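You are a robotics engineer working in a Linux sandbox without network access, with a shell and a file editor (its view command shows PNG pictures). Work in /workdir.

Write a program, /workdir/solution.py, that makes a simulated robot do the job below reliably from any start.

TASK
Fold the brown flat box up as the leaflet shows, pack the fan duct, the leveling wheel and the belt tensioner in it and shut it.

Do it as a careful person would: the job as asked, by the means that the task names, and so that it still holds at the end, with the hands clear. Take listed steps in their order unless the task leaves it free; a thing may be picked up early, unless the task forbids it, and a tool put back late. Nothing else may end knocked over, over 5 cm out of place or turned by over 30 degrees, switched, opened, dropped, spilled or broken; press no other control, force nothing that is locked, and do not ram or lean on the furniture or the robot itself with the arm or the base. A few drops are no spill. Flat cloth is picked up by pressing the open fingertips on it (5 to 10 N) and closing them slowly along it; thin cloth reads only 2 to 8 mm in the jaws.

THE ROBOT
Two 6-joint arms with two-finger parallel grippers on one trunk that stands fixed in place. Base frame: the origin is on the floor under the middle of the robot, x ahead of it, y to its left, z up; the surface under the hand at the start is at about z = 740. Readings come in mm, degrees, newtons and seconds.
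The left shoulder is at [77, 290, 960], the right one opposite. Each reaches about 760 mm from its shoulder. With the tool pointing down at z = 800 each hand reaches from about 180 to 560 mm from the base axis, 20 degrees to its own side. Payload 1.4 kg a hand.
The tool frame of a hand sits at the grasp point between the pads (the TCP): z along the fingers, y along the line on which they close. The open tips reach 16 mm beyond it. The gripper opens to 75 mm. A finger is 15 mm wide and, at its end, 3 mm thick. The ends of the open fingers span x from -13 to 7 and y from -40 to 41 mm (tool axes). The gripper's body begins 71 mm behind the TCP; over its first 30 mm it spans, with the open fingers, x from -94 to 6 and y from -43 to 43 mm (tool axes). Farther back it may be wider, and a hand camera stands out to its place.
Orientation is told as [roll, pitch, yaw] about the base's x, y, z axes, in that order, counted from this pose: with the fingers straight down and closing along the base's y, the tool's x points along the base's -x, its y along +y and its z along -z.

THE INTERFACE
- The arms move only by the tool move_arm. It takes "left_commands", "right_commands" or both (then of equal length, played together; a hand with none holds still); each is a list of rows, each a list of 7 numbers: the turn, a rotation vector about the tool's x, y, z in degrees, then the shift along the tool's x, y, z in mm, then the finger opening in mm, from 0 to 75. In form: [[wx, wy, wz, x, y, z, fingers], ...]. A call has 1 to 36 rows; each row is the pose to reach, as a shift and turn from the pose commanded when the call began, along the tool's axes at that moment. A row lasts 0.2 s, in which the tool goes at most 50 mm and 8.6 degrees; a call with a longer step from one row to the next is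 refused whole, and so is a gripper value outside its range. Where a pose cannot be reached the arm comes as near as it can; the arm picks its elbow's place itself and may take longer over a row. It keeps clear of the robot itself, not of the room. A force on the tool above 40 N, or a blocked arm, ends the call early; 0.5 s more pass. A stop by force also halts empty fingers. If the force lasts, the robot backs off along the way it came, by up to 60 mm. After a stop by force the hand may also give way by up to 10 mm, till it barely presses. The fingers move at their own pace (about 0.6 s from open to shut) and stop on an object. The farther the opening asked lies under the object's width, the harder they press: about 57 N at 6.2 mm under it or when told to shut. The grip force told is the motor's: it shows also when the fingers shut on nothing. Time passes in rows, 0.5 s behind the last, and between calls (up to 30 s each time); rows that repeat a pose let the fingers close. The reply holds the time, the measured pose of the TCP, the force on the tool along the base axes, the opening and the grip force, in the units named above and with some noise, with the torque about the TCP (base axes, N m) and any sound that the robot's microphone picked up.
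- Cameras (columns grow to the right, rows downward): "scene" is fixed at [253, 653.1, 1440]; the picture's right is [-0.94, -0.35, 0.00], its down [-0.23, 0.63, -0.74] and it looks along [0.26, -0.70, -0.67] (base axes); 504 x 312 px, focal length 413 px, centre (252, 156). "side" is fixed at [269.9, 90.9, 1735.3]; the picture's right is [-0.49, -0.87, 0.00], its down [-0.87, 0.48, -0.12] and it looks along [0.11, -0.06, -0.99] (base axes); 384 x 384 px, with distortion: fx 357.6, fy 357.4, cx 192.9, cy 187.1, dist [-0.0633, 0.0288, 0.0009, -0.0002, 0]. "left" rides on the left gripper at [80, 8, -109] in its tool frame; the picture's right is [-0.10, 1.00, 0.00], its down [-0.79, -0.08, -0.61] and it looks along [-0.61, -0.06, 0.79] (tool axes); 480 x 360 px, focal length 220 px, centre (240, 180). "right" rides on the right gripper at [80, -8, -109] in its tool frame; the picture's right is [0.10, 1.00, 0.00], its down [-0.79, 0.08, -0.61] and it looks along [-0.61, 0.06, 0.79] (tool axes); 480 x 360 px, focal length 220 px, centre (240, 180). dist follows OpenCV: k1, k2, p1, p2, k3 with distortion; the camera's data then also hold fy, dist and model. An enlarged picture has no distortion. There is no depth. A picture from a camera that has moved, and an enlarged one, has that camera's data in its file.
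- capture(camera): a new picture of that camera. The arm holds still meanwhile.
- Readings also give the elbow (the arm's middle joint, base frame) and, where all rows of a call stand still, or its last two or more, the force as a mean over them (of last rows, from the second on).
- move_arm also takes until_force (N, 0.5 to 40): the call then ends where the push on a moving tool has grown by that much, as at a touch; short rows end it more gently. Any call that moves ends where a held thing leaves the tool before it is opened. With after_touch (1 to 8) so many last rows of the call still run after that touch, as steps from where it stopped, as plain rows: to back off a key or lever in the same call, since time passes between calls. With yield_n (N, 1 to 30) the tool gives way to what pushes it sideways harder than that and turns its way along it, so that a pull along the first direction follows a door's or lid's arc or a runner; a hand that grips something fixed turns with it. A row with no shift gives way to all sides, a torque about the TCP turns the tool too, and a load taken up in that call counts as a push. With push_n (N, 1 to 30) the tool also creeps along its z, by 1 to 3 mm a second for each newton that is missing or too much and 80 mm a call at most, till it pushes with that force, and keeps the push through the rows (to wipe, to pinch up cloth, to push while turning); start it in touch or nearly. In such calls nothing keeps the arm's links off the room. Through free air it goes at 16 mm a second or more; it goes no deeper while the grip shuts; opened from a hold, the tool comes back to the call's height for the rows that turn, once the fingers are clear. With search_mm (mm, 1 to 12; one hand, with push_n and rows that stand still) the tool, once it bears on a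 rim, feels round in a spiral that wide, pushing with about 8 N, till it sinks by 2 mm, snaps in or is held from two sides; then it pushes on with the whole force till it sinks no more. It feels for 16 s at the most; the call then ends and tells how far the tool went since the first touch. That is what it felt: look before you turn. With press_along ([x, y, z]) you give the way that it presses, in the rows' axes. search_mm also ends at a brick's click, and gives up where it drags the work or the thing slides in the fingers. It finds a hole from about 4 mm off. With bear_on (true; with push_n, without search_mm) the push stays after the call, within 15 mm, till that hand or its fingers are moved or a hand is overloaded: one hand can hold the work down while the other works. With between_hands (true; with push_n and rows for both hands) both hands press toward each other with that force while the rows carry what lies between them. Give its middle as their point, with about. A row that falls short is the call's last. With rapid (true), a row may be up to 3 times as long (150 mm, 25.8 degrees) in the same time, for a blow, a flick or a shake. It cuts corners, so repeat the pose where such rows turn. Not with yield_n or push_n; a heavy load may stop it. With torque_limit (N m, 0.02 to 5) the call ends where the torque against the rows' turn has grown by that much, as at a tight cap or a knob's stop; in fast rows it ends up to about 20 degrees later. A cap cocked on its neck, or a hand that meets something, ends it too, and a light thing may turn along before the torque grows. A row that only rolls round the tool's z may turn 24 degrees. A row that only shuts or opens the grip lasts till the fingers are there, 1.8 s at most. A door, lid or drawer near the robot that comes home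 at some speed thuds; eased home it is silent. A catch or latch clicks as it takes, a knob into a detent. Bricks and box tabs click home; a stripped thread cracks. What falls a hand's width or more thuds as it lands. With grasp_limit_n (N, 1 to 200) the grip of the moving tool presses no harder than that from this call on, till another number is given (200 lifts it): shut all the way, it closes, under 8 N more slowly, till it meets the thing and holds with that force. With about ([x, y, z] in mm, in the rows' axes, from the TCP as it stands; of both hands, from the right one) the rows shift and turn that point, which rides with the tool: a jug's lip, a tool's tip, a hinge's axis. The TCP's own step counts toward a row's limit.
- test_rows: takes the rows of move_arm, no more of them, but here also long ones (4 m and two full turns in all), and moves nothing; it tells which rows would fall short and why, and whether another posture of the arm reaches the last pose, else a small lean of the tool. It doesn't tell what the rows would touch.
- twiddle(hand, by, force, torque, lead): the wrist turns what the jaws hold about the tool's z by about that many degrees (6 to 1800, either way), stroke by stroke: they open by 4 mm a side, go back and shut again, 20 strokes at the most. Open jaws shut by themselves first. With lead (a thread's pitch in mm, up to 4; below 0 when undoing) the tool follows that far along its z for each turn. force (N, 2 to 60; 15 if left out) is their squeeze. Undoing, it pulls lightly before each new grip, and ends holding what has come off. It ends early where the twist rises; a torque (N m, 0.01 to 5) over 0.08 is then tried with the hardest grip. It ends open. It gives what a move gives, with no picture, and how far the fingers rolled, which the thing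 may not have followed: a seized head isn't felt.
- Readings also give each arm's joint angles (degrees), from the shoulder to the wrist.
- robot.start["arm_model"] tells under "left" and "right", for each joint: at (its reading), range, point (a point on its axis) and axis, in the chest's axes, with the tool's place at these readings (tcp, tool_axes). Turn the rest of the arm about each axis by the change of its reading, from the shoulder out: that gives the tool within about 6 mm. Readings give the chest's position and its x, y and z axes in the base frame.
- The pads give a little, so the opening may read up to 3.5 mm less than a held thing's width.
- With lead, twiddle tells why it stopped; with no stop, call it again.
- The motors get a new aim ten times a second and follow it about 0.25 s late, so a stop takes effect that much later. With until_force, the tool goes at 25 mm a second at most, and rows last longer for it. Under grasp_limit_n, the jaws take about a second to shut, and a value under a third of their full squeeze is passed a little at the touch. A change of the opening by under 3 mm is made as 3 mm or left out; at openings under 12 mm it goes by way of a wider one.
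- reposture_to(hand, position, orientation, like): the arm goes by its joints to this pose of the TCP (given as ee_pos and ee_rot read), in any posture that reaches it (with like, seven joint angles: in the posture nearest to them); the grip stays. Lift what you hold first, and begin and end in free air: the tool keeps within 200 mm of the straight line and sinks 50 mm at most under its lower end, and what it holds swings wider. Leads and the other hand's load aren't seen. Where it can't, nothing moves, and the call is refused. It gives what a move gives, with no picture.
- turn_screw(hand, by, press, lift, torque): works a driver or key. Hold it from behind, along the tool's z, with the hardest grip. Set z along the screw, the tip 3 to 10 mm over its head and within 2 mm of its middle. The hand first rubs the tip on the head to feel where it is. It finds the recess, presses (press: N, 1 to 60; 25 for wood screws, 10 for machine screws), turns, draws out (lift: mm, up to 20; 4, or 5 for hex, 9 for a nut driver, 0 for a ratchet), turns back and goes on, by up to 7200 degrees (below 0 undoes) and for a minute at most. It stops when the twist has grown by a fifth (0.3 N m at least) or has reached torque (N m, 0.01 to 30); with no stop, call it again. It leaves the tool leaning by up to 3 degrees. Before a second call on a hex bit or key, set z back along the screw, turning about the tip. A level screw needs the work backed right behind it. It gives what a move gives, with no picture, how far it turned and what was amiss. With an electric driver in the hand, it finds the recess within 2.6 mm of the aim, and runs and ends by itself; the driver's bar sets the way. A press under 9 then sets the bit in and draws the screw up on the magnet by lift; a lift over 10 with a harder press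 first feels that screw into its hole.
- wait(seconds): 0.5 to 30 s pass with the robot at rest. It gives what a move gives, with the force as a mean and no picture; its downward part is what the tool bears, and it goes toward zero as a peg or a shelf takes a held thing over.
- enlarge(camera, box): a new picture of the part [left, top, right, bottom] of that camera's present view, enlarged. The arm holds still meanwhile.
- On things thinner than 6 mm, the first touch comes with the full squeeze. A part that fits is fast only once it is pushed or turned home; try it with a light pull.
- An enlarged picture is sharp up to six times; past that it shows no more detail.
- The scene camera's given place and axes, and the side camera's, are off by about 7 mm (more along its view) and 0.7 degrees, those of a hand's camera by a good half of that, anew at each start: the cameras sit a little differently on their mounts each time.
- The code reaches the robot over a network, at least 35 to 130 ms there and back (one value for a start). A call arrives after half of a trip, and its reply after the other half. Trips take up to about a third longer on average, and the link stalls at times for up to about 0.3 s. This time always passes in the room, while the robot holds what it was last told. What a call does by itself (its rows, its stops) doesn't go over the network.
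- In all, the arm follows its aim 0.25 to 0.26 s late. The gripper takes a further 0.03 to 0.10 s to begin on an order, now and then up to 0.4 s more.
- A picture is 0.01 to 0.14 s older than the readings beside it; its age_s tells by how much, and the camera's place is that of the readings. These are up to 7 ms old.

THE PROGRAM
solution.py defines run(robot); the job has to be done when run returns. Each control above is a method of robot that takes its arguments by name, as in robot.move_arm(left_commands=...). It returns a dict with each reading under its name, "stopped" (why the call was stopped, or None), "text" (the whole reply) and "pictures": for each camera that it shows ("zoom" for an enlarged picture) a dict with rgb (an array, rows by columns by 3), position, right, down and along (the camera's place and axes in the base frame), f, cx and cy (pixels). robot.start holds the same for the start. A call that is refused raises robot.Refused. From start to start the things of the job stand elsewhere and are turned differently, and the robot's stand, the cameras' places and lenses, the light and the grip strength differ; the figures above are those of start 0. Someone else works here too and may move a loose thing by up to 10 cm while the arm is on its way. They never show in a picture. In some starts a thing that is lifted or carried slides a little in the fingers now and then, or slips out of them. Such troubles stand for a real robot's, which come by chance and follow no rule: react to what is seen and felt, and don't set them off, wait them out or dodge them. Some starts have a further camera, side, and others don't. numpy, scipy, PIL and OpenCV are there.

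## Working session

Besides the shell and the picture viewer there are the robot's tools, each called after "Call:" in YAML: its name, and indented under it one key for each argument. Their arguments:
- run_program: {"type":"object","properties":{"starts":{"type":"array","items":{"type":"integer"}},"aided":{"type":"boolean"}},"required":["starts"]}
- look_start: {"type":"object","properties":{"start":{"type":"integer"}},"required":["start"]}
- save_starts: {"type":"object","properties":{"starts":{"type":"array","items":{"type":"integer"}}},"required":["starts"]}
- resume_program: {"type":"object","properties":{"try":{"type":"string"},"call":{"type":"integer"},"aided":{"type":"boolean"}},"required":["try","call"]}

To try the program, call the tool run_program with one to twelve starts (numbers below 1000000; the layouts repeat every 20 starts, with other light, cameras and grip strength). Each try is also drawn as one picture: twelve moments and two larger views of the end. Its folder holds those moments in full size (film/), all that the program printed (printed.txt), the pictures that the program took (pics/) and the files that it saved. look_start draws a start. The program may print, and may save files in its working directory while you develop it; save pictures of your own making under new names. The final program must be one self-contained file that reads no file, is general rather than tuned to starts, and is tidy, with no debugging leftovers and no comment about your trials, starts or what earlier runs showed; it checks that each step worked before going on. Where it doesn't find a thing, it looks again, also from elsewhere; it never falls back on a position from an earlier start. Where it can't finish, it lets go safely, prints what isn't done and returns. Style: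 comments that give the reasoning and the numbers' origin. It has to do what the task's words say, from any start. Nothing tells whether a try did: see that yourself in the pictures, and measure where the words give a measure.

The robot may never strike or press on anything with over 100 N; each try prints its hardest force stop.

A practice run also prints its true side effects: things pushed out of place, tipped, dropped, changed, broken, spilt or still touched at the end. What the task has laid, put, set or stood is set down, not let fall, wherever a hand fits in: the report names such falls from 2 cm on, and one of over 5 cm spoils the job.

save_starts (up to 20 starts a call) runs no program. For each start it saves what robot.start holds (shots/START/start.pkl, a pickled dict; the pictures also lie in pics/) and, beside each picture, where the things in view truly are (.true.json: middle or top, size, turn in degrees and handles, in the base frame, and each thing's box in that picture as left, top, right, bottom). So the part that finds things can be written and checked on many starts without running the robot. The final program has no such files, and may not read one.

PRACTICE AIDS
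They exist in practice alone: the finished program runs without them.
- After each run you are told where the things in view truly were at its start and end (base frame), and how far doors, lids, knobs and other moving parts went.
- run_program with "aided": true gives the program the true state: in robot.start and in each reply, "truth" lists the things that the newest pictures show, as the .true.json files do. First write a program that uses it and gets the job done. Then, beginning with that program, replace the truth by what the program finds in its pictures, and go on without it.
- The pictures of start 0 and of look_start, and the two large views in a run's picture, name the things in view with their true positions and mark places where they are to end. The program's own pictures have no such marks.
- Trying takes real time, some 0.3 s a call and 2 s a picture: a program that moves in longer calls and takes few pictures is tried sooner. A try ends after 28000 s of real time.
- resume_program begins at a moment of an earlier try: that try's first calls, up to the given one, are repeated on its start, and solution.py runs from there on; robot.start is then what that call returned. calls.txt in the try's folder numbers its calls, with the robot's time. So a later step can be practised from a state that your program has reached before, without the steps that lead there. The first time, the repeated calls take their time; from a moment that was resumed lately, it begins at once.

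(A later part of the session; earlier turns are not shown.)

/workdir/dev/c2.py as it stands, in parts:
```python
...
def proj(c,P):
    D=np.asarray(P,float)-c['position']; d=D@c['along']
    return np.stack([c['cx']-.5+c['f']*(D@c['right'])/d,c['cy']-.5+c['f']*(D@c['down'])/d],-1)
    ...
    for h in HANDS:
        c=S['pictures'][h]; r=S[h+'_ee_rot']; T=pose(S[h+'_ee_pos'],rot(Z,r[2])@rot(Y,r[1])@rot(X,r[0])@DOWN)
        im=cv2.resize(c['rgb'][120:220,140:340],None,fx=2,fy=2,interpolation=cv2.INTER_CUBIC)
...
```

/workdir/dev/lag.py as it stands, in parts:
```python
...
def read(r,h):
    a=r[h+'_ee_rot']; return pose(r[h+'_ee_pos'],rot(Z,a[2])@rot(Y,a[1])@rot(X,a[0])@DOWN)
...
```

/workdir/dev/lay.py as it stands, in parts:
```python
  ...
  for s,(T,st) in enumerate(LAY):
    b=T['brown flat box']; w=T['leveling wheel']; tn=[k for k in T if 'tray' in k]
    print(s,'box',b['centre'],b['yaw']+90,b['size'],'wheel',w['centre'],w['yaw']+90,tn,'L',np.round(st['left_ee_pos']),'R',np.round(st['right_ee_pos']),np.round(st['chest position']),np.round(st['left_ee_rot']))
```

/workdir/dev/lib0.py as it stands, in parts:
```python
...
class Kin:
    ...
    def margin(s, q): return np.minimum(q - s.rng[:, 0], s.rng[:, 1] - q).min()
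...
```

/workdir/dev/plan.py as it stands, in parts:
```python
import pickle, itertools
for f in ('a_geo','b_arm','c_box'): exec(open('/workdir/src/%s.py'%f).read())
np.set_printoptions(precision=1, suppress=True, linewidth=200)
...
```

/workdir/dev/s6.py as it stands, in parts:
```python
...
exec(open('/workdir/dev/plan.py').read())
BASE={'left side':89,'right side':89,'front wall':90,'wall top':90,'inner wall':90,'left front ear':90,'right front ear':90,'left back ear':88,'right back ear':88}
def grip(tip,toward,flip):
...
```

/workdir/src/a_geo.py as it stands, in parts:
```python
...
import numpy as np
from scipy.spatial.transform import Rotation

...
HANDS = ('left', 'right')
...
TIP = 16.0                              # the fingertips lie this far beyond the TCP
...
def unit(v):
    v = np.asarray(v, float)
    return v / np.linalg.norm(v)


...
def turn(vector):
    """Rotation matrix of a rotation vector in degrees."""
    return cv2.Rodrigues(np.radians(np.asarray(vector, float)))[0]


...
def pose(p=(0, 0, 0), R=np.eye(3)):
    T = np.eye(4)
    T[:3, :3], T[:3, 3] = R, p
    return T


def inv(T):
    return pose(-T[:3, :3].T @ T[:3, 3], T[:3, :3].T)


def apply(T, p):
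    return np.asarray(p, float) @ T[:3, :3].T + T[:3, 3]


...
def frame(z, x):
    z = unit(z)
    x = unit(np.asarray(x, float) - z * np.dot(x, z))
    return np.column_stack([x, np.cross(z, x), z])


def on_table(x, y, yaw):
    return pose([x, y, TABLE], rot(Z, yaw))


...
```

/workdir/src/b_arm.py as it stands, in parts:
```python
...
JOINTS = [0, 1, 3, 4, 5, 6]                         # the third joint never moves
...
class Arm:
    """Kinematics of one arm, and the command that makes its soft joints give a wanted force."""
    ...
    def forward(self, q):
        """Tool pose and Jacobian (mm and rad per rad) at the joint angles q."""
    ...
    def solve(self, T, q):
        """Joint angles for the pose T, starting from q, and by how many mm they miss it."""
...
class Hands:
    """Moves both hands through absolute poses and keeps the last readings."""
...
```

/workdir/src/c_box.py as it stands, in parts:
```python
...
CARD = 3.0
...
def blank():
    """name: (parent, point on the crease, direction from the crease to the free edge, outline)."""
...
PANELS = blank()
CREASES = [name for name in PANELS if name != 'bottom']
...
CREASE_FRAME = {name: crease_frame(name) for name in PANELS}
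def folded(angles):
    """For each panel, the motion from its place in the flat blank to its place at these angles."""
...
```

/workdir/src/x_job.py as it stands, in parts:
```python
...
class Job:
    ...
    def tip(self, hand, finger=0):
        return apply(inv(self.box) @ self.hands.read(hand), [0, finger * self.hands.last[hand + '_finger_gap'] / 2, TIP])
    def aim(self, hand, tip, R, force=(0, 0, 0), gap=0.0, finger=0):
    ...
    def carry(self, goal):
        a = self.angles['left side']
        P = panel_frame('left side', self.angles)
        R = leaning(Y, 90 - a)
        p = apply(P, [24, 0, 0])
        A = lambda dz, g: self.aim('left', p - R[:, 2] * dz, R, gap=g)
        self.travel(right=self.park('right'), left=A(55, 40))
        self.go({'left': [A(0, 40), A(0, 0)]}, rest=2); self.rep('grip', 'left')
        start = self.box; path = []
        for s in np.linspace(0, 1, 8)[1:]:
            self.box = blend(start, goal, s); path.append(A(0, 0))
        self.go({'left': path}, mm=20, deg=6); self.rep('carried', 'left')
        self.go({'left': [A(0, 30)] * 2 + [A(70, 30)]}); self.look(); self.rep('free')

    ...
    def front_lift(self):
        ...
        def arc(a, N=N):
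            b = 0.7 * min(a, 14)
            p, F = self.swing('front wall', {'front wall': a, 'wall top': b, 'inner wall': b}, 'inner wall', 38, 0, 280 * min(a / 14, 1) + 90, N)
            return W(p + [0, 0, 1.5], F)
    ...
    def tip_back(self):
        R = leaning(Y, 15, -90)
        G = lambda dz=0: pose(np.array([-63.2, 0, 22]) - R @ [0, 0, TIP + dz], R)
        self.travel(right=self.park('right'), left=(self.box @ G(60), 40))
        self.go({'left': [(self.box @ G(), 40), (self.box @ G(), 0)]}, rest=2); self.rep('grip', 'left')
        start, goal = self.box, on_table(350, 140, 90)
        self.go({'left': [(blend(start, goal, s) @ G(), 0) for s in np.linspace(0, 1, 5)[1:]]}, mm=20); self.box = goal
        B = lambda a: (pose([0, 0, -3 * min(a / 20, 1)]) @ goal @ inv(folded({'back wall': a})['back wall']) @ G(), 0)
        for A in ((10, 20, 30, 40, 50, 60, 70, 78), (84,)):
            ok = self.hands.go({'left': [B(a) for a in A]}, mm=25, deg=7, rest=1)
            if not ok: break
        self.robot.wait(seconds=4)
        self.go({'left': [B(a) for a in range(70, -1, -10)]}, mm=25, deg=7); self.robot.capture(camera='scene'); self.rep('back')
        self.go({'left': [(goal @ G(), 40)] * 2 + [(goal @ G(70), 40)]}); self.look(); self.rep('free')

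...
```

View /workdir/v/a.png

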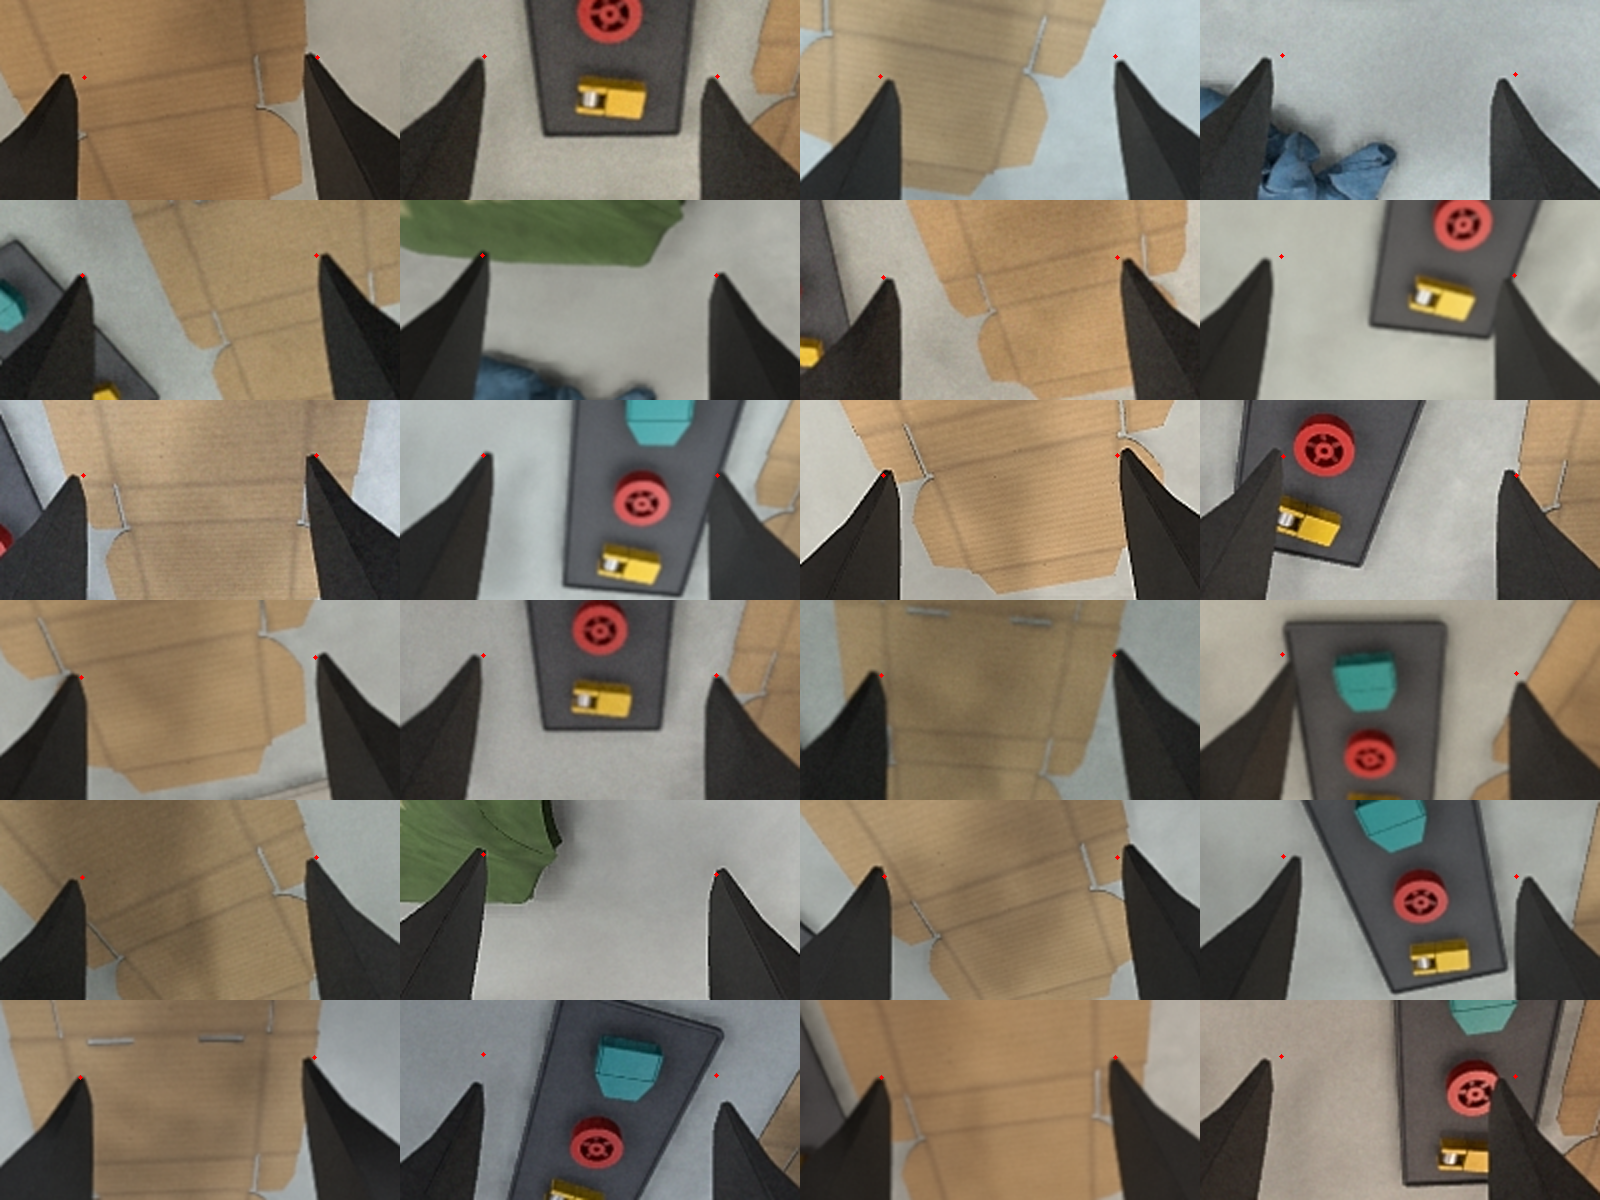

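```bash
cd /workdir; cat > src/d_eyes.py <<'EOF'


# ---------------------------------------------------------------- seeing the box

SLOTS = [[(-63.5, y), (-58.5, y), (-58.5, y + 35), (-63.5, y + 35)] for y in (27, -62)]
BROWN = 0.45            # log(red/blue) of the card, over that of the table, under any light


def solid(points):
    """The planes (outward normal, offset) of the convex body round these points."""
    return np.unique(ConvexHull(points).equations.round(6), axis=0)


def block(x, y, z):
    return [(a, b, c) for a in x for b in y for c in z]


def hand_solids(gap, margin):
    """Fingers, body, camera and wrist in the tool frame, grown by a margin."""
    fingers = [block((-5, 7), (s * gap / 2, s * (gap / 2 + 3)), (TIP,))
               + block((-50, 7), (s * gap / 2, s * (gap / 2 + 9)), (-14,))
               + block((-95, 7), (s * gap / 2, s * (gap / 2 + 28)), (-58, -72)) for s in (1, -1)]
    rest = [block((-95, 7), (-52, 52), (-66, -135)), block((0, 100), (-30, 30), (-89, -135)),
            block((-86, -2), (-42, 42), (-135, -290))]
    return [solid(part) - [0, 0, 0, margin] for part in fingers + rest]


def moved(planes, T):
    return planes @ inv(T)


def cast(eye, rays, solids):
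    """For each ray and solid, how far along the ray it is met (inf where it is missed)."""
    planes = np.vstack(solids)
    firsts = np.cumsum([0] + [len(s) for s in solids[:-1]])
    slope = rays @ planes[:, :3].T + 1e-9
    t = -(planes[:, :3] @ eye + planes[:, 3]) / slope
    enter = np.maximum.reduceat(np.where(slope < 0, t, 0), firsts, axis=1)
    leave = np.minimum.reduceat(np.where(slope > 0, t, np.inf), firsts, axis=1)
    return np.where(enter < leave, enter, np.inf)


def rim_points():
    """Rows of (panel, x, y, outward x, outward y) every 5 mm along all outlines of the blank."""
    rows = []
    outlines = [(k, PANELS[name][3], 1) for k, name in enumerate(PANELS)] + [(0, slot, -1) for slot in SLOTS]
    for k, outline, outward in outlines:
        corners = np.array(outline, float)
        outward *= np.sign(cv2.contourArea(np.float32(corners), True))
        for a, b in zip(corners, np.roll(corners, -1, 0)):
            n = int(round(np.linalg.norm(b - a) / 5 - 0.2))
            along = unit(b - a)
            rows += [(k, *(a + (b - a) * (i + 0.5) / n), outward * along[1], -outward * along[0]) for i in range(n)]
    return np.array(rows)


RIM = rim_points()
RIM_PANEL = RIM[:, 0].astype(int)
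SOLIDS = [solid([(x, y, z) for x, y in PANELS[name][3] for z in (0, CARD)]) for name in PANELS]


def hangs_on(name, crease):
    return name is not None and (name == crease or hangs_on(PANELS[name][0], crease))


HANGS = np.array([[hangs_on(name, crease) for crease in CREASES] for name in PANELS])


class Picture:
    """A hand camera's picture, and how the hands stood when it was taken."""

    def __init__(self, data, hand, readings, gaps):
        self.hand, self.readings = hand, readings
        self.f, self.centre = data['f'], np.array([data['cx'], data['cy']]) - 0.5
        self.rgb = data['rgb']
        level = np.log(cv2.GaussianBlur(self.rgb.astype(np.float32), (0, 0), 0.6) + 6)
        self.light = level[..., 1]
        self.brown = level[..., 0] - level[..., 2]
        self.solids = {h: hand_solids(gaps[h], 3 if h == hand else 12) for h in HANDS}
        del self.solids[hand][3:]       # a camera sees neither itself nor its wrist

    def project(self, camera, points):
        p = apply(inv(camera), points)
        return self.centre + self.f * p[..., :2] / np.maximum(p[..., 2:], 1), p[..., 2]

    def rays(self, camera, pixels):
        """Directions through the pixels, of unit length along the camera's axis."""
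        return np.c_[(pixels - self.centre) / self.f, np.ones(len(pixels))] @ camera[:3, :3].T

    def holds(self, pixels, margin=3):
        return ((pixels > margin) & (pixels < np.array(self.light.shape[::-1]) - 1 - margin)).all(-1)

    def profiles(self, image, pixels, normals, reach):
        """The image along each normal in half pixels, averaged over 5 pixels along the edge."""
        steps = np.arange(-reach, reach + 0.25, 0.5)[None, :, None] * normals[:, None]
        total = 0
        for aside in (-2, 0, 2):
            at = np.float32((pixels + aside * normals[:, ::-1] * [1, -1])[:, None] + steps)
            total = total + cv2.remap(image, at, None, cv2.INTER_LINEAR, borderMode=cv2.BORDER_REPLICATE)
        return total / 3


def step_down(profiles):
    """At each place of a profile, the mean of the 2 pixels before it less that of the 2 after it."""
    kernel = np.float32([[1, 1, 1, 1, 0, -1, -1, -1, -1]]) / 4
    return cv2.filter2D(profiles, -1, kernel, borderType=cv2.BORDER_REPLICATE)


class Eyes:
    """A Kalman filter on the hand cameras' pictures.

    Its state is the box's place (x, y, yaw), the angle of each crease, and for each hand the shift and
    the turn by which it truly lies off its readings. It is measured by the edges of the card.
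    """
    BOX = slice(0, 3)
    ANGLES = slice(3, 3 + len(CREASES))
    ERROR = {h: slice(3 + len(CREASES) + 6 * i, 9 + len(CREASES) + 6 * i) for i, h in enumerate(HANDS)}

    def __init__(self, hands):
        self.hands = hands
        self.state = np.zeros(self.ERROR['right'].stop)
        self.spread = np.diag(np.r_[100, 100, 30, [0.3] * len(CREASES), [5, 5, 5, 3, 3, 3] * 2] ** 2.0)
        self.mount = {}
        for h in HANDS:
            data = hands.robot.start['pictures'][h]
            axes = np.column_stack([data['right'], data['down'], data['along']])
            self.mount[h] = inv(hands.read(h)) @ pose(data['position'], frame(axes[:, 2], axes[:, 0]))

    def true(self, hand, T, state):
        error = state[self.ERROR[hand]]
        return pose(T[:3, 3] + error[:3], turn(error[3:]) @ T[:3, :3])

    def camera(self, picture, state):
        return self.true(picture.hand, picture.readings[picture.hand], state) @ self.mount[picture.hand]

    def calibrate(self, picture):
        """Shift the camera on its mount so that the open fingertips lie where the picture shows them."""
        mount = self.mount[picture.hand]
        tips = np.array([[6, s * 38.6, 15.5] for s in (1, -1)])
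        seen = []
        for left, top in np.int32(picture.project(mount, tips)[0]) - 25:
            window = cv2.resize(picture.rgb[top:top + 50, left:left + 50, 1], None, fx=4, fy=4,
                                interpolation=cv2.INTER_CUBIC)
            dark = window < np.mean(np.percentile(window, (3, 60)))
            _, labels = cv2.connectedComponents(np.uint8(dark))
            rows, columns = np.nonzero(labels == np.argmax(np.bincount(labels[-1], dark[-1])))
            seen.append([left + (columns[rows < rows.min() + 8].mean() + 0.5) / 4 - 0.5, top + rows.min() / 4 - 0.5])
        shifted = lambda d: pose(mount[:3, 3] + d, mount[:3, :3])
        found = least_squares(lambda d: np.r_[(picture.project(shifted(d), tips)[0] - seen).ravel(), d / 8], np.zeros(3))
        good = found.cost < 5
        if good:
            self.mount[picture.hand] = shifted(found.x)
        return good, found.x, found.cost

    def edges(self, picture, state, chosen=slice(None)):
        """The card's edges that the picture should show: pixels, normals, kind, and the normal shift per state."""
        box, camera = on_table(*state[self.BOX]), self.camera(picture, state)
        motions = np.array([box @ M for M in folded(dict(zip(CREASES, state[self.ANGLES]))).values()])
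        rim, panel = RIM[chosen], RIM_PANEL[chosen]
        M = motions[panel]
        middle = (M[:, :3, :2] @ rim[:, 1:3, None])[..., 0] + M[:, :3, 3] + M[:, :3, 2] * CARD / 2
        pixels, depth = picture.project(camera, middle)
        keep = picture.holds(pixels, 5) & (depth > 30)
        rim, panel, M, middle, pixels, depth = (v[keep] for v in (rim, panel, M, middle, pixels, depth))
        outward = (M[:, :3, :2] @ rim[:, 3:, None])[..., 0]
        # The plane through the eye and the edge; its normal points off the card.
        across = np.cross(middle - camera[:3, 3], np.cross(M[:, :3, 2], outward))
        across *= np.sign(np.sum(across * outward, 1, keepdims=True) + 1e-9)
        across /= np.linalg.norm(across @ camera[:3, :2], axis=1, keepdims=True)
        normals = across @ camera[:3, :2]
        # Of the card's two faces, the one that stands out farther makes the outline.
        points = middle + M[:, :3, 2] * CARD / 2 * np.sign(np.sum(across * M[:, :3, 2], 1, keepdims=True))
        pixels, depth = picture.project(camera, points)
        card = [moved(s, T) for s, T in zip(SOLIDS, motions)]
        hands = [moved(s, self.true(h, picture.readings[h], state)) for h in HANDS for s in picture.solids[h]]
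        met = cast(camera[:3, 3], picture.rays(camera, pixels + 2.5 * normals), card + hands)
        met[np.arange(len(panel)), panel] = np.inf
        behind = met[:, :len(card)].min(1) - depth
        free = np.isinf(met[:, len(card):]).all(1)
        keep = free & (behind > 10)
        panel, points, across = panel[keep], points[keep], across[keep] * picture.f / depth[keep, None]
        slopes = np.zeros((len(points), len(state)))
        twist = lambda centre: np.radians(np.cross(points - centre, across))
        slopes[:, self.BOX] = np.c_[across[:, :2], twist(box[:3, 3])[:, 2]]
        for k, name in enumerate(CREASES):
            C = motions[k + 1] @ CREASE_FRAME[name]
            slopes[:, self.ANGLES.start + k] = HANGS[panel, k] * (twist(C[:3, 3]) @ -C[:3, 1])
        tool = self.true(picture.hand, picture.readings[picture.hand], state)
        slopes[:, self.ERROR[picture.hand]] = -np.c_[across, twist(tool[:3, 3])]
        return pixels[keep], normals[keep], np.isinf(behind[keep]), slopes

    def offsets(self, picture, pixels, normals, outline, reach):
        """How far along each normal the nearest fitting edge of the picture lies (nan: none within reach)."""
        if not len(pixels):
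            return np.zeros(0)
        brown = step_down(picture.profiles(picture.brown, pixels, normals, reach + 3))
        light = np.abs(step_down(picture.profiles(picture.light, pixels, normals, reach + 3)))
        strength = np.where(outline[:, None], brown / (0.4 * BROWN), light / 0.15)
        before, here, after = strength[:, 5:-7], strength[:, 6:-6], strength[:, 7:-5]
        places = np.arange(-reach, reach + 0.25, 0.5) + 0.25 * (after - before) / np.maximum(2 * here - before - after, 1e-6)
        places[(here < 1) | (here < before) | (here <= after)] = np.inf
        nearest = places[np.arange(len(places)), np.abs(places).argmin(1)]
        return np.where(np.isinf(nearest), np.nan, nearest)

    def fit(self, pictures, state, reaches=(24, 18, 12, 8, 6, 4, 3, 3)):
        """Gauss-Newton from this state with a narrowing search; gives state, spread and share of the outline found."""
        prior = np.linalg.inv(self.spread)
        for reach in reaches:
            weight, pull, found = prior.copy(), prior @ (self.state - state), []
            for picture in pictures:
                pixels, normals, outline, slopes = self.edges(picture, state)
                off = self.offsets(picture, pixels, normals, outline, reach)
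                w = np.where(outline, 1, 0.25 * (reach <= 4)) / (1 + (off / (0.4 * reach)) ** 2) ** 2 / (3 + 0.1 * reach ** 2)
                w, off = np.nan_to_num(w), np.nan_to_num(off, nan=99)
                weight += (slopes.T * w) @ slopes
                pull += slopes.T @ (w * off)
                found += list(np.abs(off[outline]) < 2)
            state = state + np.linalg.solve(weight, pull)
        return state, np.linalg.inv(weight), (sum(found), len(found))
EOF
sed -i 's/^from scipy.spatial.transform import Rotation/from scipy.optimize import least_squares\nfrom scipy.spatial import ConvexHull\nfrom scipy.spatial.transform import Rotation/' src/a_geo.py
cat > dev/vis.py <<'EOF'
import pickle, time, sys, json
for f in ('a_geo','b_arm','c_box','d_eyes'): exec(compile(open('/workdir/src/%s.py'%f).read(),f,'exec'))
np.set_printoptions(precision=1, suppress=True, linewidth=200)
class Rb:
    def __init__(s,start): s.start=start
def snap(H,hand,data): return Picture(data,hand,{h:H.read(h) for h in HANDS},{h:H.last[h+'_finger_gap'] for h in HANDS})
def true_box(things):
    d={t['name']:t for t in things}; t=d['brown flat box']; yaw=t['yaw']+90
    # refine the rounded figures with the pivots
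    A=[];B=[]
    for n in ('left side','right side','front wall','back wall'):
        if 'brown flat box '+n in d: A.append(PANELS[n][1]);B.append(d['brown flat box '+n]['pivot'][:2])
    if all(abs(v.get('now',0))<1 for v in things):
        for n in CREASES:
            if 'brown flat box '+n in d and n not in('left side','right side','front wall','back wall') and 'wing' not in n: A.append(PANELS[n][1]);B.append(d['brown flat box '+n]['pivot'][:2])
    A=np.array(A+[(0,0)]);B=np.array(B+[t['centre'][:2]])
    r=least_squares(lambda x:np.r_[(apply(on_table(*x),np.c_[A,0*A[:,0]])[:,:2]-B).ravel(),x[2]-yaw],[*t['centre'][:2],yaw])
    return r.x
def draw(E,p,state,text='',k=1):
    im=cv2.resize(p.rgb,None,fx=k,fy=k,interpolation=cv2.INTER_CUBIC); px,n,o,_=E.edges(p,state); off=E.offsets(p,px,n,o,3)
    for u,oo,f in zip(px,o,off):
        good=abs(f)<2
        cv2.circle(im,tuple((((u+.5)*k-.5)*16).astype(int)),20,((0,255,0) if oo else (0,200,255)) if good else ((255,0,0) if oo else (255,0,255)),-1,cv2.LINE_AA,4)
    cv2.putText(im,text,(3,im.shape[0]-6),0,.45,(255,255,0),1,cv2.LINE_AA); return im
def mosaic(tiles,out='v/a.png',cols=4):
    tiles=tiles+[tiles[0]*0]*(-len(tiles)%cols)
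    cv2.imwrite('/workdir/'+out,np.vstack([np.hstack(tiles[i:i+cols]) for i in range(0,len(tiles),cols)])[...,::-1])
EOF
cat > dev/v1.py <<'EOF'
exec(open('/workdir/dev/vis.py').read())
tiles=[]
for s in range(20):
    S=pickle.load(open(f'shots/{s}/start.pkl','rb')); H=Hands(Rb(S)); E=Eyes(H)
    th=json.load(open(f'shots/{s}/pics/000_left.true.json'))['things']
    p=snap(H,'left',S['pictures']['left']); c=E.calibrate(p)
    E.state[:3]=true_box(th); E.spread[:3,:3]=np.diag([.1,.1,.01])
    t=time.time(); x,P,n=E.fit([p],E.state,(30,30,24,18,12,8,6,4,3,3)); print(s,c[0],c[1],'%.1f'%c[2],x[E.ERROR['left']],n,np.sqrt(np.diag(P))[E.ERROR['left']],'%.2f'%(time.time()-t))
    tiles.append(draw(E,p,x,str(s)))
mosaic(tiles[:8])
EOF
python3 dev/v1.py
```

```text
0 True [-4.8  3.9  5.2] 0.5 [-0.5  4.8  3.3  0.8  2.7  1.7] (np.int64(173), 199) [1.4 2.3 1.2 0.5 0.3 0.2] 0.06
1 True [ 2.1 -2.  -0.9] 0.2 [-0.7  3.6  4.8  1.6  3.2  2.4] (np.int64(171), 188) [1.7 3.  1.  0.7 0.4 0.2] 0.05
2 False [-17.6   3.8  22.7] 49.7 [ 1.  -1.   1.2 -0.5  0.6 -0.9] (np.int64(223), 241) [1.8 3.5 1.6 0.6 0.4 0.2] 0.06
3 False [-18.3   3.7  22.7] 92.9 [ 0.7 -0.2  2.2  0.4  1.7  2. ] (np.int64(223), 240) [1.8 3.6 1.2 0.7 0.4 0.2] 0.05
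4 True [-1.7  2.1  2.2] 0.1 [-4.8 -2.7  4.6 -2.9 -0.  -1.9] (np.int64(184), 208) [1.3 2.7 0.9 0.6 0.3 0.2] 0.05
5 True [-3.3 -2.6  1.6] 0.2 [-1.6  1.1  4.  -0.2  0.6 -2.6] (np.int64(156), 168) [1.6 3.2 0.9 0.7 0.4 0.2] 0.04
6 True [-5.8 -0.4  7.2] 0.7 [ 0.4  2.6  3.7  3.2 -0.7  0.6] (np.int64(154), 169) [1.6 2.8 1.  0.6 0.4 0.3] 0.04
7 True [-5.1 -0.   5.3] 0.5 [-0.6  3.7  5.6  1.3  3.2  0.3] (np.int64(199), 219) [1.6 3.3 1.6 0.6 0.3 0.2] 0.05
8 True [-1.5  2.4  2.9] 0.2 [-1.6  2.8  2.9  1.2 -0.1 -1.6] (np.int64(202), 228) [1.7 2.1 1.8 0.5 0.4 0.2] 0.06
9 True [-8.1 -1.4  7. ] 0.9 [-2.5 -0.2  2.7 -0.2 -1.3 -2.3] (np.int64(210), 234) [1.6 2.5 1.6 0.6 0.4 0.2] 0.05
10 True [ 1.8  1.2 -3.2] 0.1 [ 1.5  6.4  4.5  4.4  2.7 -0.8] (np.int64(151), 164) [1.8 3.4 1.6 0.8 0.5 0.2] 0.05
11 True [-0.7  0.3  1.9] 0.0 [-0.7  1.4  5.4  1.7  1.3  1.3] (np.int64(148), 199) [1.5 2.9 0.9 0.7 0.3 0.2] 0.06
12 True [-0.3  0.9  1.9] 0.0 [-3.4 -3.8  5.3 -2.2 -0.4 -0.8] (np.int64(193), 223) [1.8 2.6 1.8 0.6 0.4 0.2] 0.06
13 True [ 3.8 -2.6 -3. ] 0.3 [-1.2  1.7  5.5 -0.1  0.6 -3.4] (np.int64(198), 236) [2.5 3.1 1.1 0.5 0.5 0.2] 0.06
14 True [-0.9  0.4  0.9] 0.1 [-0.9  3.3  3.3  1.4  1.8 -0.8] (np.int64(207), 238) [1.3 2.5 1.1 0.6 0.3 0.2] 0.06
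15 True [ 5.2  3.6 -3.1] 0.7 [-0.7 -1.6  3.3 -1.1 -3.5  1.5] (np.int64(139), 151) [2.3 2.9 1.5 0.7 0.4 0.3] 0.05
16 True [-5.  -4.2  2.5] 0.4 [-2.5  0.   4.5 -0.3 -0.5  1.6] (np.int64(165), 190) [1.4 3.  1.  0.7 0.3 0.2] 0.06
17 True [ 1.8  1.  -2. ] 0.1 [-2.9  0.6  4.9 -0.3 -1.   2.8] (np.int64(184), 206) [1.5 2.8 2.3 0.6 0.4 0.2] 0.06
18 True [ 0.7 -0.8  0.2] 0.0 [-2.6  1.3  4.8  0.2  0.   3.2] (np.int64(187), 213) [1.5 2.5 0.9 0.5 0.4 0.2] 0.06
19 True [-3.2 -3.4  0.5] 0.2 [-0.2  1.   3.9  2.5 -1.2 -0.9] (np.int64(195), 219) [1.9 2.8 1.1 0.5 0.4 0.2] 0.06
```

View /workdir/v/a.png

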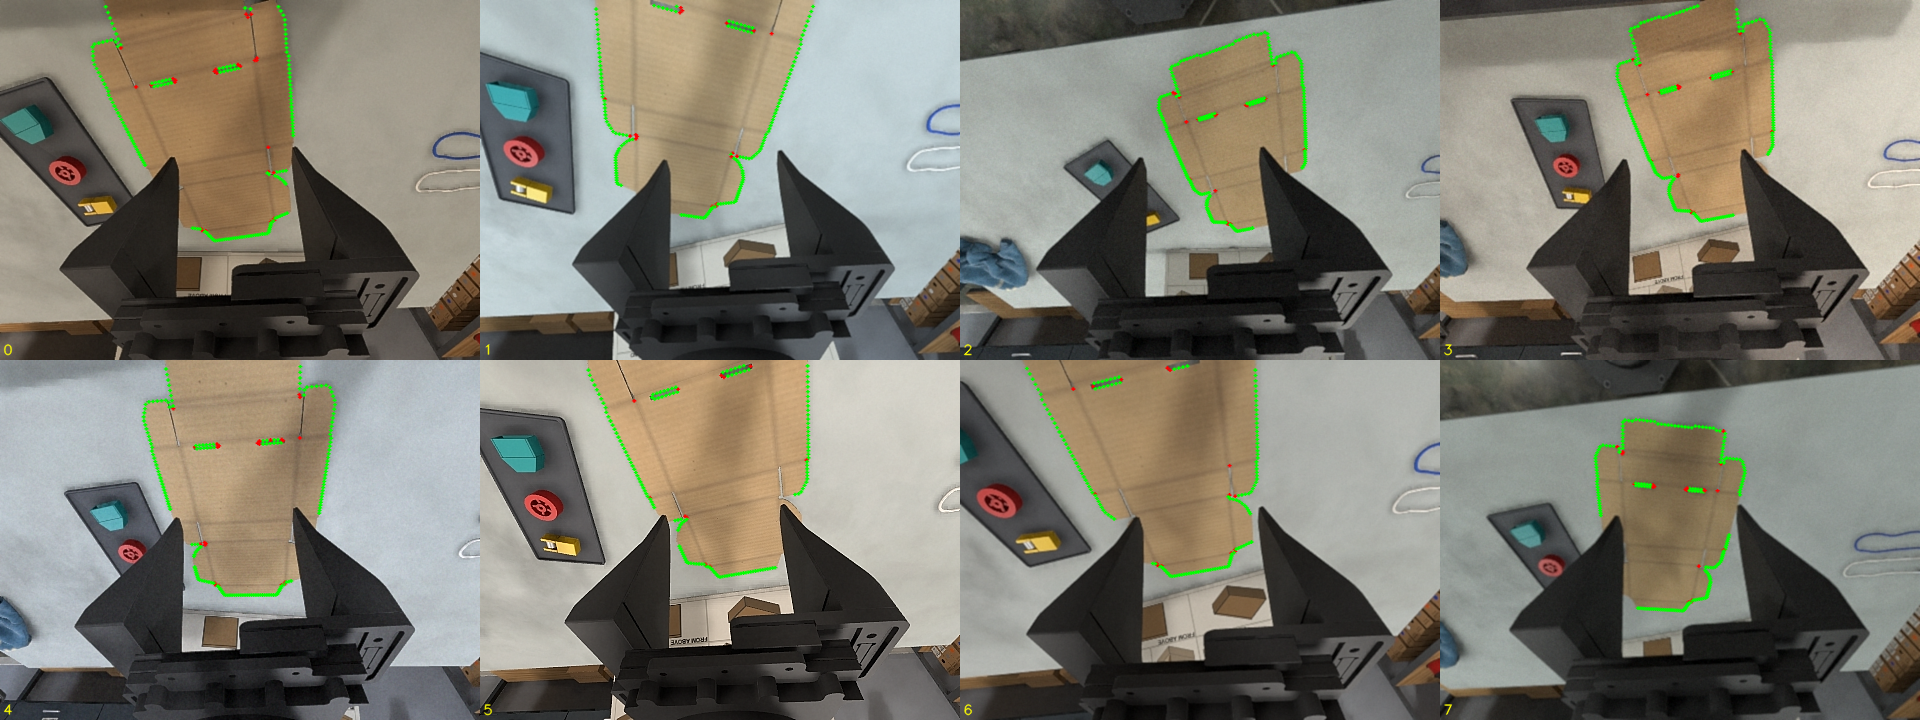

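```bash
cd /workdir; cat > dev/v2.py <<'EOF'
exec(open('/workdir/dev/vis.py').read())
tiles=[]; data=[]
for s in (0,1,3,5,6,15):
    L=pickle.load(open(f'runs/049_start{s}/log.pkl','rb')); S=L['start']; H=Hands(Rb(S)); E=Eyes(H)
    box=true_box(S['truth']); pics=[]
    for e in L['log']:
        if e['call']=='capture':
            h=e['kw']['camera']; H.last=e['last']; pics.append((snap(H,h,e['reply']['pictures'][h]),e['last']))
    for h in HANDS:
        for p,last in pics:
            if p.hand==h and last[h+'_finger_gap']>74:
                c=E.calibrate(p)
                if c[0]: print(s,h,c); break
    for p,last in pics:
        h=p.hand
        E.state[:3]=box; E.spread[:3,:3]=np.diag([.1,.1,.01])
        x,P,n=E.fit([p],E.state,(30,30,24,18,12,8,6,4,3,3)); T=p.readings[h]; q=np.array(last[h+'_joint angles'])[JOINTS]
        data.append((s,h,q,T,x[E.ERROR[h]],P[E.ERROR[h],E.ERROR[h]],np.array(last[h+'_force']),p,x,dict(E.mount)))
        if s in(0,1,3): print(' ',h[0],x[E.ERROR[h]],'tool',T[:3,:3].T@x[E.ERROR[h]][3:],'%d/%d'%n,'q',q.round().astype(int),'tipz %.1f'%(apply(E.true(h,T,x),[0,0,16])[2]-740))
        if s==3: tiles.append(draw(E,p,x,str(s)))
mosaic(tiles[:16]); pickle.dump(data,open('dev/cal.pkl','wb'))
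EOF
python3 dev/v2.py
```

```text
0 left (np.True_, array([-5. ,  3.8,  5.4]), np.float64(0.5516320708370879))
0 right (np.True_, array([0.3, 1.8, 0.2]), np.float64(0.02962379294007971))
  l [0.4 5.6 3.1 1.4 2.7 1.7] tool [-1.4  2.7 -1.7] 141/155 q [32 27 87 65 90 32] tipz 154.1
  l [0.2 6.3 2.8 0.9 2.8 1.3] tool [-0.9  2.8 -1.3] 125/133 q [31 37 91 52 90 31] tipz 75.4
  l [-1.5  2.9  1.5 -1.4  3.2  1.1] tool [ 1.3  2.2 -2.5] 96/102 q [  5  25 117  35  60   6] tipz 70.9
  l [ 2.4 12.4 -3.8  2.3  2.3  1.7] tool [ 2.2  2.8 -0.6] 143/167 q [ 50  19 122  22 109 -42] tipz 77.5
  l [ 3.7 10.1  2.   2.   1.8  1.5] tool [ 2.3  0.5 -2. ] 102/137 q [ 38  37  89  66  81 -82] tipz 83.3
  l [ 0.3  6.2  1.5 -0.2  2.9  1.2] tool [-1.3  2.  -2.1] 148/156 q [ 20  23 114  36  71  61] tipz 90.9
  l [0.8 5.1 2.9 1.2 2.6 1.9] tool [-1.2  2.6 -1.9] 142/157 q [32 27 87 65 90 32] tipz 153.8
  l [-0.8  5.9  2.8  0.5  3.2  0.9] tool [-0.5  2.5 -2.1] 113/123 q [ 22  31 114  25  67  24] tipz 44.7
  l [ 2.1  6.3  6.4 -0.1  3.   1.5] tool [ 0.1  2.1 -2.6] 89/98 q [ 22  37 116  18  68  24] tipz 6.2
  l [0.  7.3 2.  0.6 3.3 1.1] tool [-0.6  2.5 -2.4] 112/120 q [ 22  31 115  24  67  24] tipz 40.6
  r [-1.7 -3.2 -1.  -1.1 -2.1  2.9] tool [ 1.1 -0.4 -3.5] 116/131 q [ 33  32 106  25  66  36] tipz 71.0
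  r [ 1.6  0.5  2.9 -1.9 -1.2  2.6] tool [ 0.7  1.  -3.2] 142/165 q [ 70  45  83  40 118 -62] tipz 84.7
  r [ 1.6 -0.6 -0.4 -1.  -2.2  2.9] tool [ 1.1  1.  -3.4] 134/144 q [ 52  44  74  46  78 -36] tipz 87.1
  r [-2.7 -2.  -1.6 -1.1 -2.1  3.2] tool [ 1.1 -0.6 -3.8] 107/132 q [44 47 86 29 72 46] tipz 40.1
  r [ 0.8  2.   5.3  0.1 -2.2  2.9] tool [-0.1 -0.8 -3.6] 104/108 q [44 52 88 24 73 46] tipz 5.9
  r [-1.  -3.3 -1.9 -1.1 -1.9  2.9] tool [ 1.1 -0.5 -3.4] 107/131 q [44 48 86 29 72 47] tipz 36.3
1 left (np.True_, array([ 2.1, -2. , -0.8]), np.float64(0.10766343731490625))
1 right (np.True_, array([1.1, 4.6, 0.9]), np.float64(0.18598083033299606))
  l [-0.   6.4  4.3  1.8  3.1  2.4] tool [-1.7  3.1 -2.4] 165/188 q [ 26  19 100  61  90  25] tipz 152.3
  l [0.3 5.9 3.8 1.6 3.1 2.3] tool [-1.7  3.1 -2.3] 130/139 q [ 24  28 105  46  90  24] tipz 75.7
  l [ 1.1  0.4  4.8 -0.8  4.1  2.1] tool [ 0.8  2.5 -3.8] 135/153 q [ -5  23 120  40  61  -6] tipz 74.1
  l [ 3.  13.2 -3.7  2.2  3.   2.2] tool [ 2.9  2.9 -1. ] 188/217 q [ 46   9 136  17 108 -47] tipz 75.8
  l [ 5.1 10.1  4.1  2.8  3.1  2. ] tool [ 3.8  0.4 -2.7] 107/140 q [ 32  28 104  60  82 -88] tipz 84.3
  l [1.5 3.9 2.2 0.7 4.1 2. ] tool [-2.6  2.  -3.3] 174/196 q [ 11  18 122  37  71  52] tipz 91.6
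  l [0.6 5.8 4.1 1.6 2.9 2.5] tool [-1.6  2.9 -2.5] 167/191 q [ 26  18 100  61  90  26] tipz 154.5
  l [0.6 5.5 2.8 1.  4.2 2.4] tool [-1.   2.8 -4. ] 116/128 q [ 14  26 122  25  66  14] tipz 43.9
  l [2.3 4.2 6.1 0.1 4.  2.5] tool [-0.1  2.6 -3.9] 104/113 q [ 13  33 124  17  67  14] tipz 6.5
  l [0.4 5.  2.2 1.  4.1 2.3] tool [-0.9  2.8 -3.8] 115/124 q [ 13  26 124  25  66  14] tipz 39.8
  r [-7.2 11.6  4.5  2.5 -8.   2.2] tool [-2.5 -5.9 -5.9] 144/153 q [ 41  36 100  23  68  44] tipz 77.5
  r [-16.4  19.8   3.2   3.8  -3.9   2.3] tool [ 5.9 -1.  -0.1] 148/176 q [ 74  59  58  54 119 -58] tipz 86.8
  r [-9.3 20.1  2.1  4.  -6.6  2.6] tool [ 5.4 -4.  -4.7] 128/145 q [ 58  55  56  53  80 -31] tipz 87.8
  r [-10.1  15.6   2.5   3.   -7.4   2.6] tool [-3.  -5.6 -5.5] 114/123 q [50 53 75 33 74 52] tipz 42.3
  r [-8.8 15.4  9.1  4.9 -6.9  1.8] tool [-4.9 -5.7 -4.4] 75/89 q [50 58 77 28 75 52] tipz 5.9
  r [-8.  14.8  2.2  3.  -7.4  2.4] tool [-3.  -5.7 -5.3] 112/122 q [50 54 74 33 74 53] tipz 39.7
3 left (np.True_, array([-1.2, -2.6,  3.2]), np.float64(0.18981566879850734))
  l [-2.3  1.2  4.6  0.2  1.6  1.9] tool [-0.2  1.6 -1.9] 156/176 q [28 19 99 62 90 28] tipz 155.3
  l [-1.5  2.6  4.4 -0.3  1.7  1.6] tool [ 0.2  1.7 -1.6] 132/139 q [ 27  29 103  47  90  27] tipz 76.9
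  l [-1.5  1.3  2.4 -1.6  1.7  1.6] tool [ 1.6  0.6 -2.3] 101/110 q [ -3  22 122  38  60  -3] tipz 72.0
  l [-1.4  7.9 -1.2 -0.2  1.6  1.8] tool [ 1.6  0.5 -1.7] 134/164 q [ 48  10 134  18 108 -45] tipz 78.0
  l [1.5 5.5 3.3 0.2 1.1 1.9] tool [ 0.8 -0.8 -1.9] 101/140 q [ 35  28 103  60  82 -86] tipz 83.9
  l [-1.   2.8  4.4 -0.8  2.   1.5] tool [-0.3  1.6 -2. ] 144/157 q [ 14  17 123  35  71  55] tipz 93.0
  l [-1.1  1.9  4.4 -0.   1.6  2.2] tool [ 0.   1.6 -2.2] 152/173 q [28 19 99 61 90 28] tipz 153.6
  l [-1.8  2.6  4.9 -0.2  2.1  1.4] tool [ 0.2  1.3 -2.2] 115/122 q [ 16  25 123  24  67  18] tipz 46.1
  l [ 0.2  2.2  7.8 -1.   2.   1.8] tool [ 1.   1.1 -2.5] 88/97 q [ 16  33 124  17  67  17] tipz 6.3
  l [-0.9  4.1  4.4 -0.2  2.1  1.6] tool [ 0.3  1.2 -2.4] 114/124 q [ 16  26 123  24  66  17] tipz 43.7
  r [ 0.1 -2.5 -0.6  0.2  1.4 -0.5] tool [-0.2  1.   1.1] 127/142 q [ 39  34 104  22  67  43] tipz 70.5
  r [  1.5 -11.  -12.5  -0.7   1.6  -0.8] tool [-1.9 -0.2  0.4] 138/162 q [ 74  54  67  50 119 -58] tipz 68.6
  r [-5.  -4.9 -7.3 -0.6  1.5 -0.5] tool [-1.2  0.6  1. ] 132/142 q [ 57  50  63  50  79 -31] tipz 79.9
  r [-0.7 -2.6 -4.4 -0.3  1.6 -0.2] tool [0.3 1.3 0.8] 106/134 q [49 50 80 30 74 52] tipz 38.0
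  r [ 4.5  2.4  3.2  1.1  0.9 -0.6] tool [-1.1  0.6  0.9] 103/111 q [49 55 82 26 74 52] tipz 2.9
  r [ 1.2 -3.5 -4.1 -0.3  1.5 -0.5] tool [0.3 1.2 1.1] 106/130 q [49 51 80 30 74 52] tipz 34.2
5 left (np.True_, array([-3.3, -2.6,  1.5]), np.float64(0.18943906993922868))
6 left (np.True_, array([-5.7, -0.5,  7.1]), np.float64(0.6963276357128113))
15 left (np.True_, array([ 5.2,  3.6, -3.2]), np.float64(0.8957002025449468))
15 right (np.True_, array([1.1, 0.2, 3. ]), np.float64(0.08722239296258412))
```

```bash
cd /workdir; cat > dev/v3.py <<'EOF'
exec(open('/workdir/dev/vis.py').read())
data=pickle.load(open('dev/cal.pkl','rb')); S=pickle.load(open('shots/0/start.pkl','rb')); A={h:Arm(S,h) for h in HANDS}
def J6(h,q):
    J=A[h].forward(q)[1]; return np.vstack([np.radians(J[:3]),J[3:]])
for mode in ('const','joint','joint+base+tool'):
  tot=[]
  for s in (0,1,3,5,6,15):
    for h in HANDS:
        D=[d for d in data if d[0]==s and d[1]==h and abs(d[3][2,3]-760)>14]
        if h=='right' and s in(3,5,6): continue
        def design(d):
            J=J6(h,d[2]); R=d[3][:3,:3]
            if mode=='const': return np.eye(6),[20]*3+[6]*3
            if mode=='joint': return J,[3]*6
            return np.c_[J,np.r_[np.eye(3),np.zeros((3,3))],np.r_[R,np.zeros((3,3))]],[3]*6+[3]*3+[2]*3
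        n=len(design(D[0])[1]); W=np.diag(1/np.array(design(D[0])[1],float)**2); b=np.zeros(n)
        for d in D:
            M=design(d)[0]; Ci=np.linalg.inv(d[5]+np.diag([.5]*3+[.03]*3)); W+=M.T@Ci@M; b+=M.T@Ci@(d[4]-[0,0,3,0,0,0])
        x=np.linalg.solve(W,b); r=np.array([d[4]-[0,0,3,0,0,0]-design(d)[0]@x for d in D]); tot+=list(r)
        if mode!='const': print(mode,s,h,x,'rms',np.sqrt((r**2).mean(0)))
        if mode=='joint' and s in(1,) : print(r)
  print(mode,np.sqrt((np.array(tot)**2).mean(0)))
EOF
python3 dev/v3.py
```

```text
const [1.8 2.3 1.8 0.7 0.7 0.2]
joint 0 left [-1.5  1.3 -1.3  2.6 -0.8  0. ] rms [1.7 2.4 1.3 0.6 0.4 0.3]
joint 0 right [ 0.4 -0.   0.8 -0.7  1.2 -3.1] rms [0.7 0.6 0.8 0.2 0.1 0.2]
joint 1 left [-1.5  2.4 -2.8  4.1 -0.2  0.9] rms [2.1 3.  1.5 0.4 0.3 0.2]
[[ 0.  -1.2  0.2  0.4 -0.3 -0. ]
 [ 0.6 -2.4  1.8  0.4 -0.2 -0.1]
 [ 1.9 -5.3  0.4 -0.2  0.1 -0.2]
 [ 1.2  5.5 -3.4  0.1  0.3 -0.1]
 [ 5.7  0.7  1.1  0.9 -0.1 -0.4]
 [-0.5 -2.7 -0.5  0.3  0.3 -0.3]
 [ 0.6 -1.8  0.1  0.3 -0.5  0.1]
 [-0.4 -1.2  1.4  0.4  0.3  0.1]
 [-0.5 -1.6  0.7  0.4  0.2 -0. ]]
joint 1 right [ 2.6 -2.8  5.7 -8.9  2.5 -1. ] rms [2.9 1.  2.7 0.4 1.2 0.5]
[[ 0.3  0.6  4.2  0.4 -1.5 -0.4]
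 [-4.4 -0.4 -4.1 -0.7  0.  -0.8]
 [-4.5 -1.9 -1.5  0.3 -1.1 -0.3]
 [-1.9 -0.1 -0.5  0.  -1.4 -0.1]
 [ 0.2 -1.  -0.7  0.  -1.3 -0.4]]
joint 3 left [-1.1  0.3 -0.3  1.3 -0.9  0.8] rms [1.3 1.5 1.2 0.3 0.3 0.2]
joint 5 left [-0.3 -0.1  0.3  0.  -0.6 -3.1] rms [1.  1.2 0.7 0.3 0.3 0.2]
joint 6 left [ 0.7  0.1 -0.   0.4  3.1  1.4] rms [1.4 1.2 0.7 0.4 0.1 0.2]
joint 15 left [ 0.6 -3.4  4.4 -4.8  0.8  2.3] rms [1.8 2.7 1.5 0.4 0.2 0.2]
joint 15 right [0.3 0.1 0.4 0.4 2.  1.3] rms [0.8 0.6 0.5 0.3 0.1 0.2]
joint [1.6 1.9 1.3 0.4 0.4 0.2]
joint+base+tool 0 left [-1.4  0.7  0.1  2.1 -0.7  0.   7.8 -3.2 -0.4  2.5 -1.  -2.3] rms [0.6 1.2 1.1 0.5 0.3 0.3]
joint+base+tool 0 right [ 0.4  0.2  0.6 -0.7  1.2 -3.1  0.  -0.1  0.8  0.8  0.1 -0.2] rms [0.6 0.6 0.7 0.2 0.1 0.2]
joint+base+tool 1 left [-1.   0.5 -0.5  3.6 -0.1  1.3 11.6 -1.5 -3.2  1.5 -0.6 -2.1] rms [1.  1.  0.7 0.3 0.2 0.2]
joint+base+tool 1 right [  1.6  -0.7   3.8  -9.5   2.7  -1.9 -12.8  -2.6   4.5   0.3   3.7  -2.3] rms [1.2 1.1 1.2 0.4 0.5 0.3]
joint+base+tool 3 left [-0.9  0.1  0.1  1.1 -0.9  0.9  3.9 -1.  -2.5  1.8  0.3 -3.3] rms [0.5 0.9 1.1 0.3 0.2 0.2]
joint+base+tool 5 left [-0.4 -0.1  0.3  0.1 -0.5 -3.1  2.2 -1.7 -2.3  2.  -0.1 -2.6] rms [0.6 0.6 0.6 0.2 0.3 0.2]
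joint+base+tool 6 left [ 0.3 -0.3  0.5  0.4  3.1  0.9  2.6 -4.7 -1.9  1.5  0.5 -2. ] rms [0.4 0.7 0.7 0.3 0.1 0.2]
joint+base+tool 15 left [ 0.1 -1.5  1.7 -3.9  0.8  1.8 -9.3 -0.1 -2.2  1.9  0.7 -3.1] rms [0.5 0.7 0.5 0.3 0.2 0.1]
joint+base+tool 15 right [ 0.4  0.1  0.5  0.3  2.   1.4  0.8 -0.3  1.   0.1 -0.2  0.3] rms [0.8 0.6 0.5 0.3 0.1 0.2]
joint+base+tool [0.7 0.8 0.8 0.3 0.2 0.2]
```

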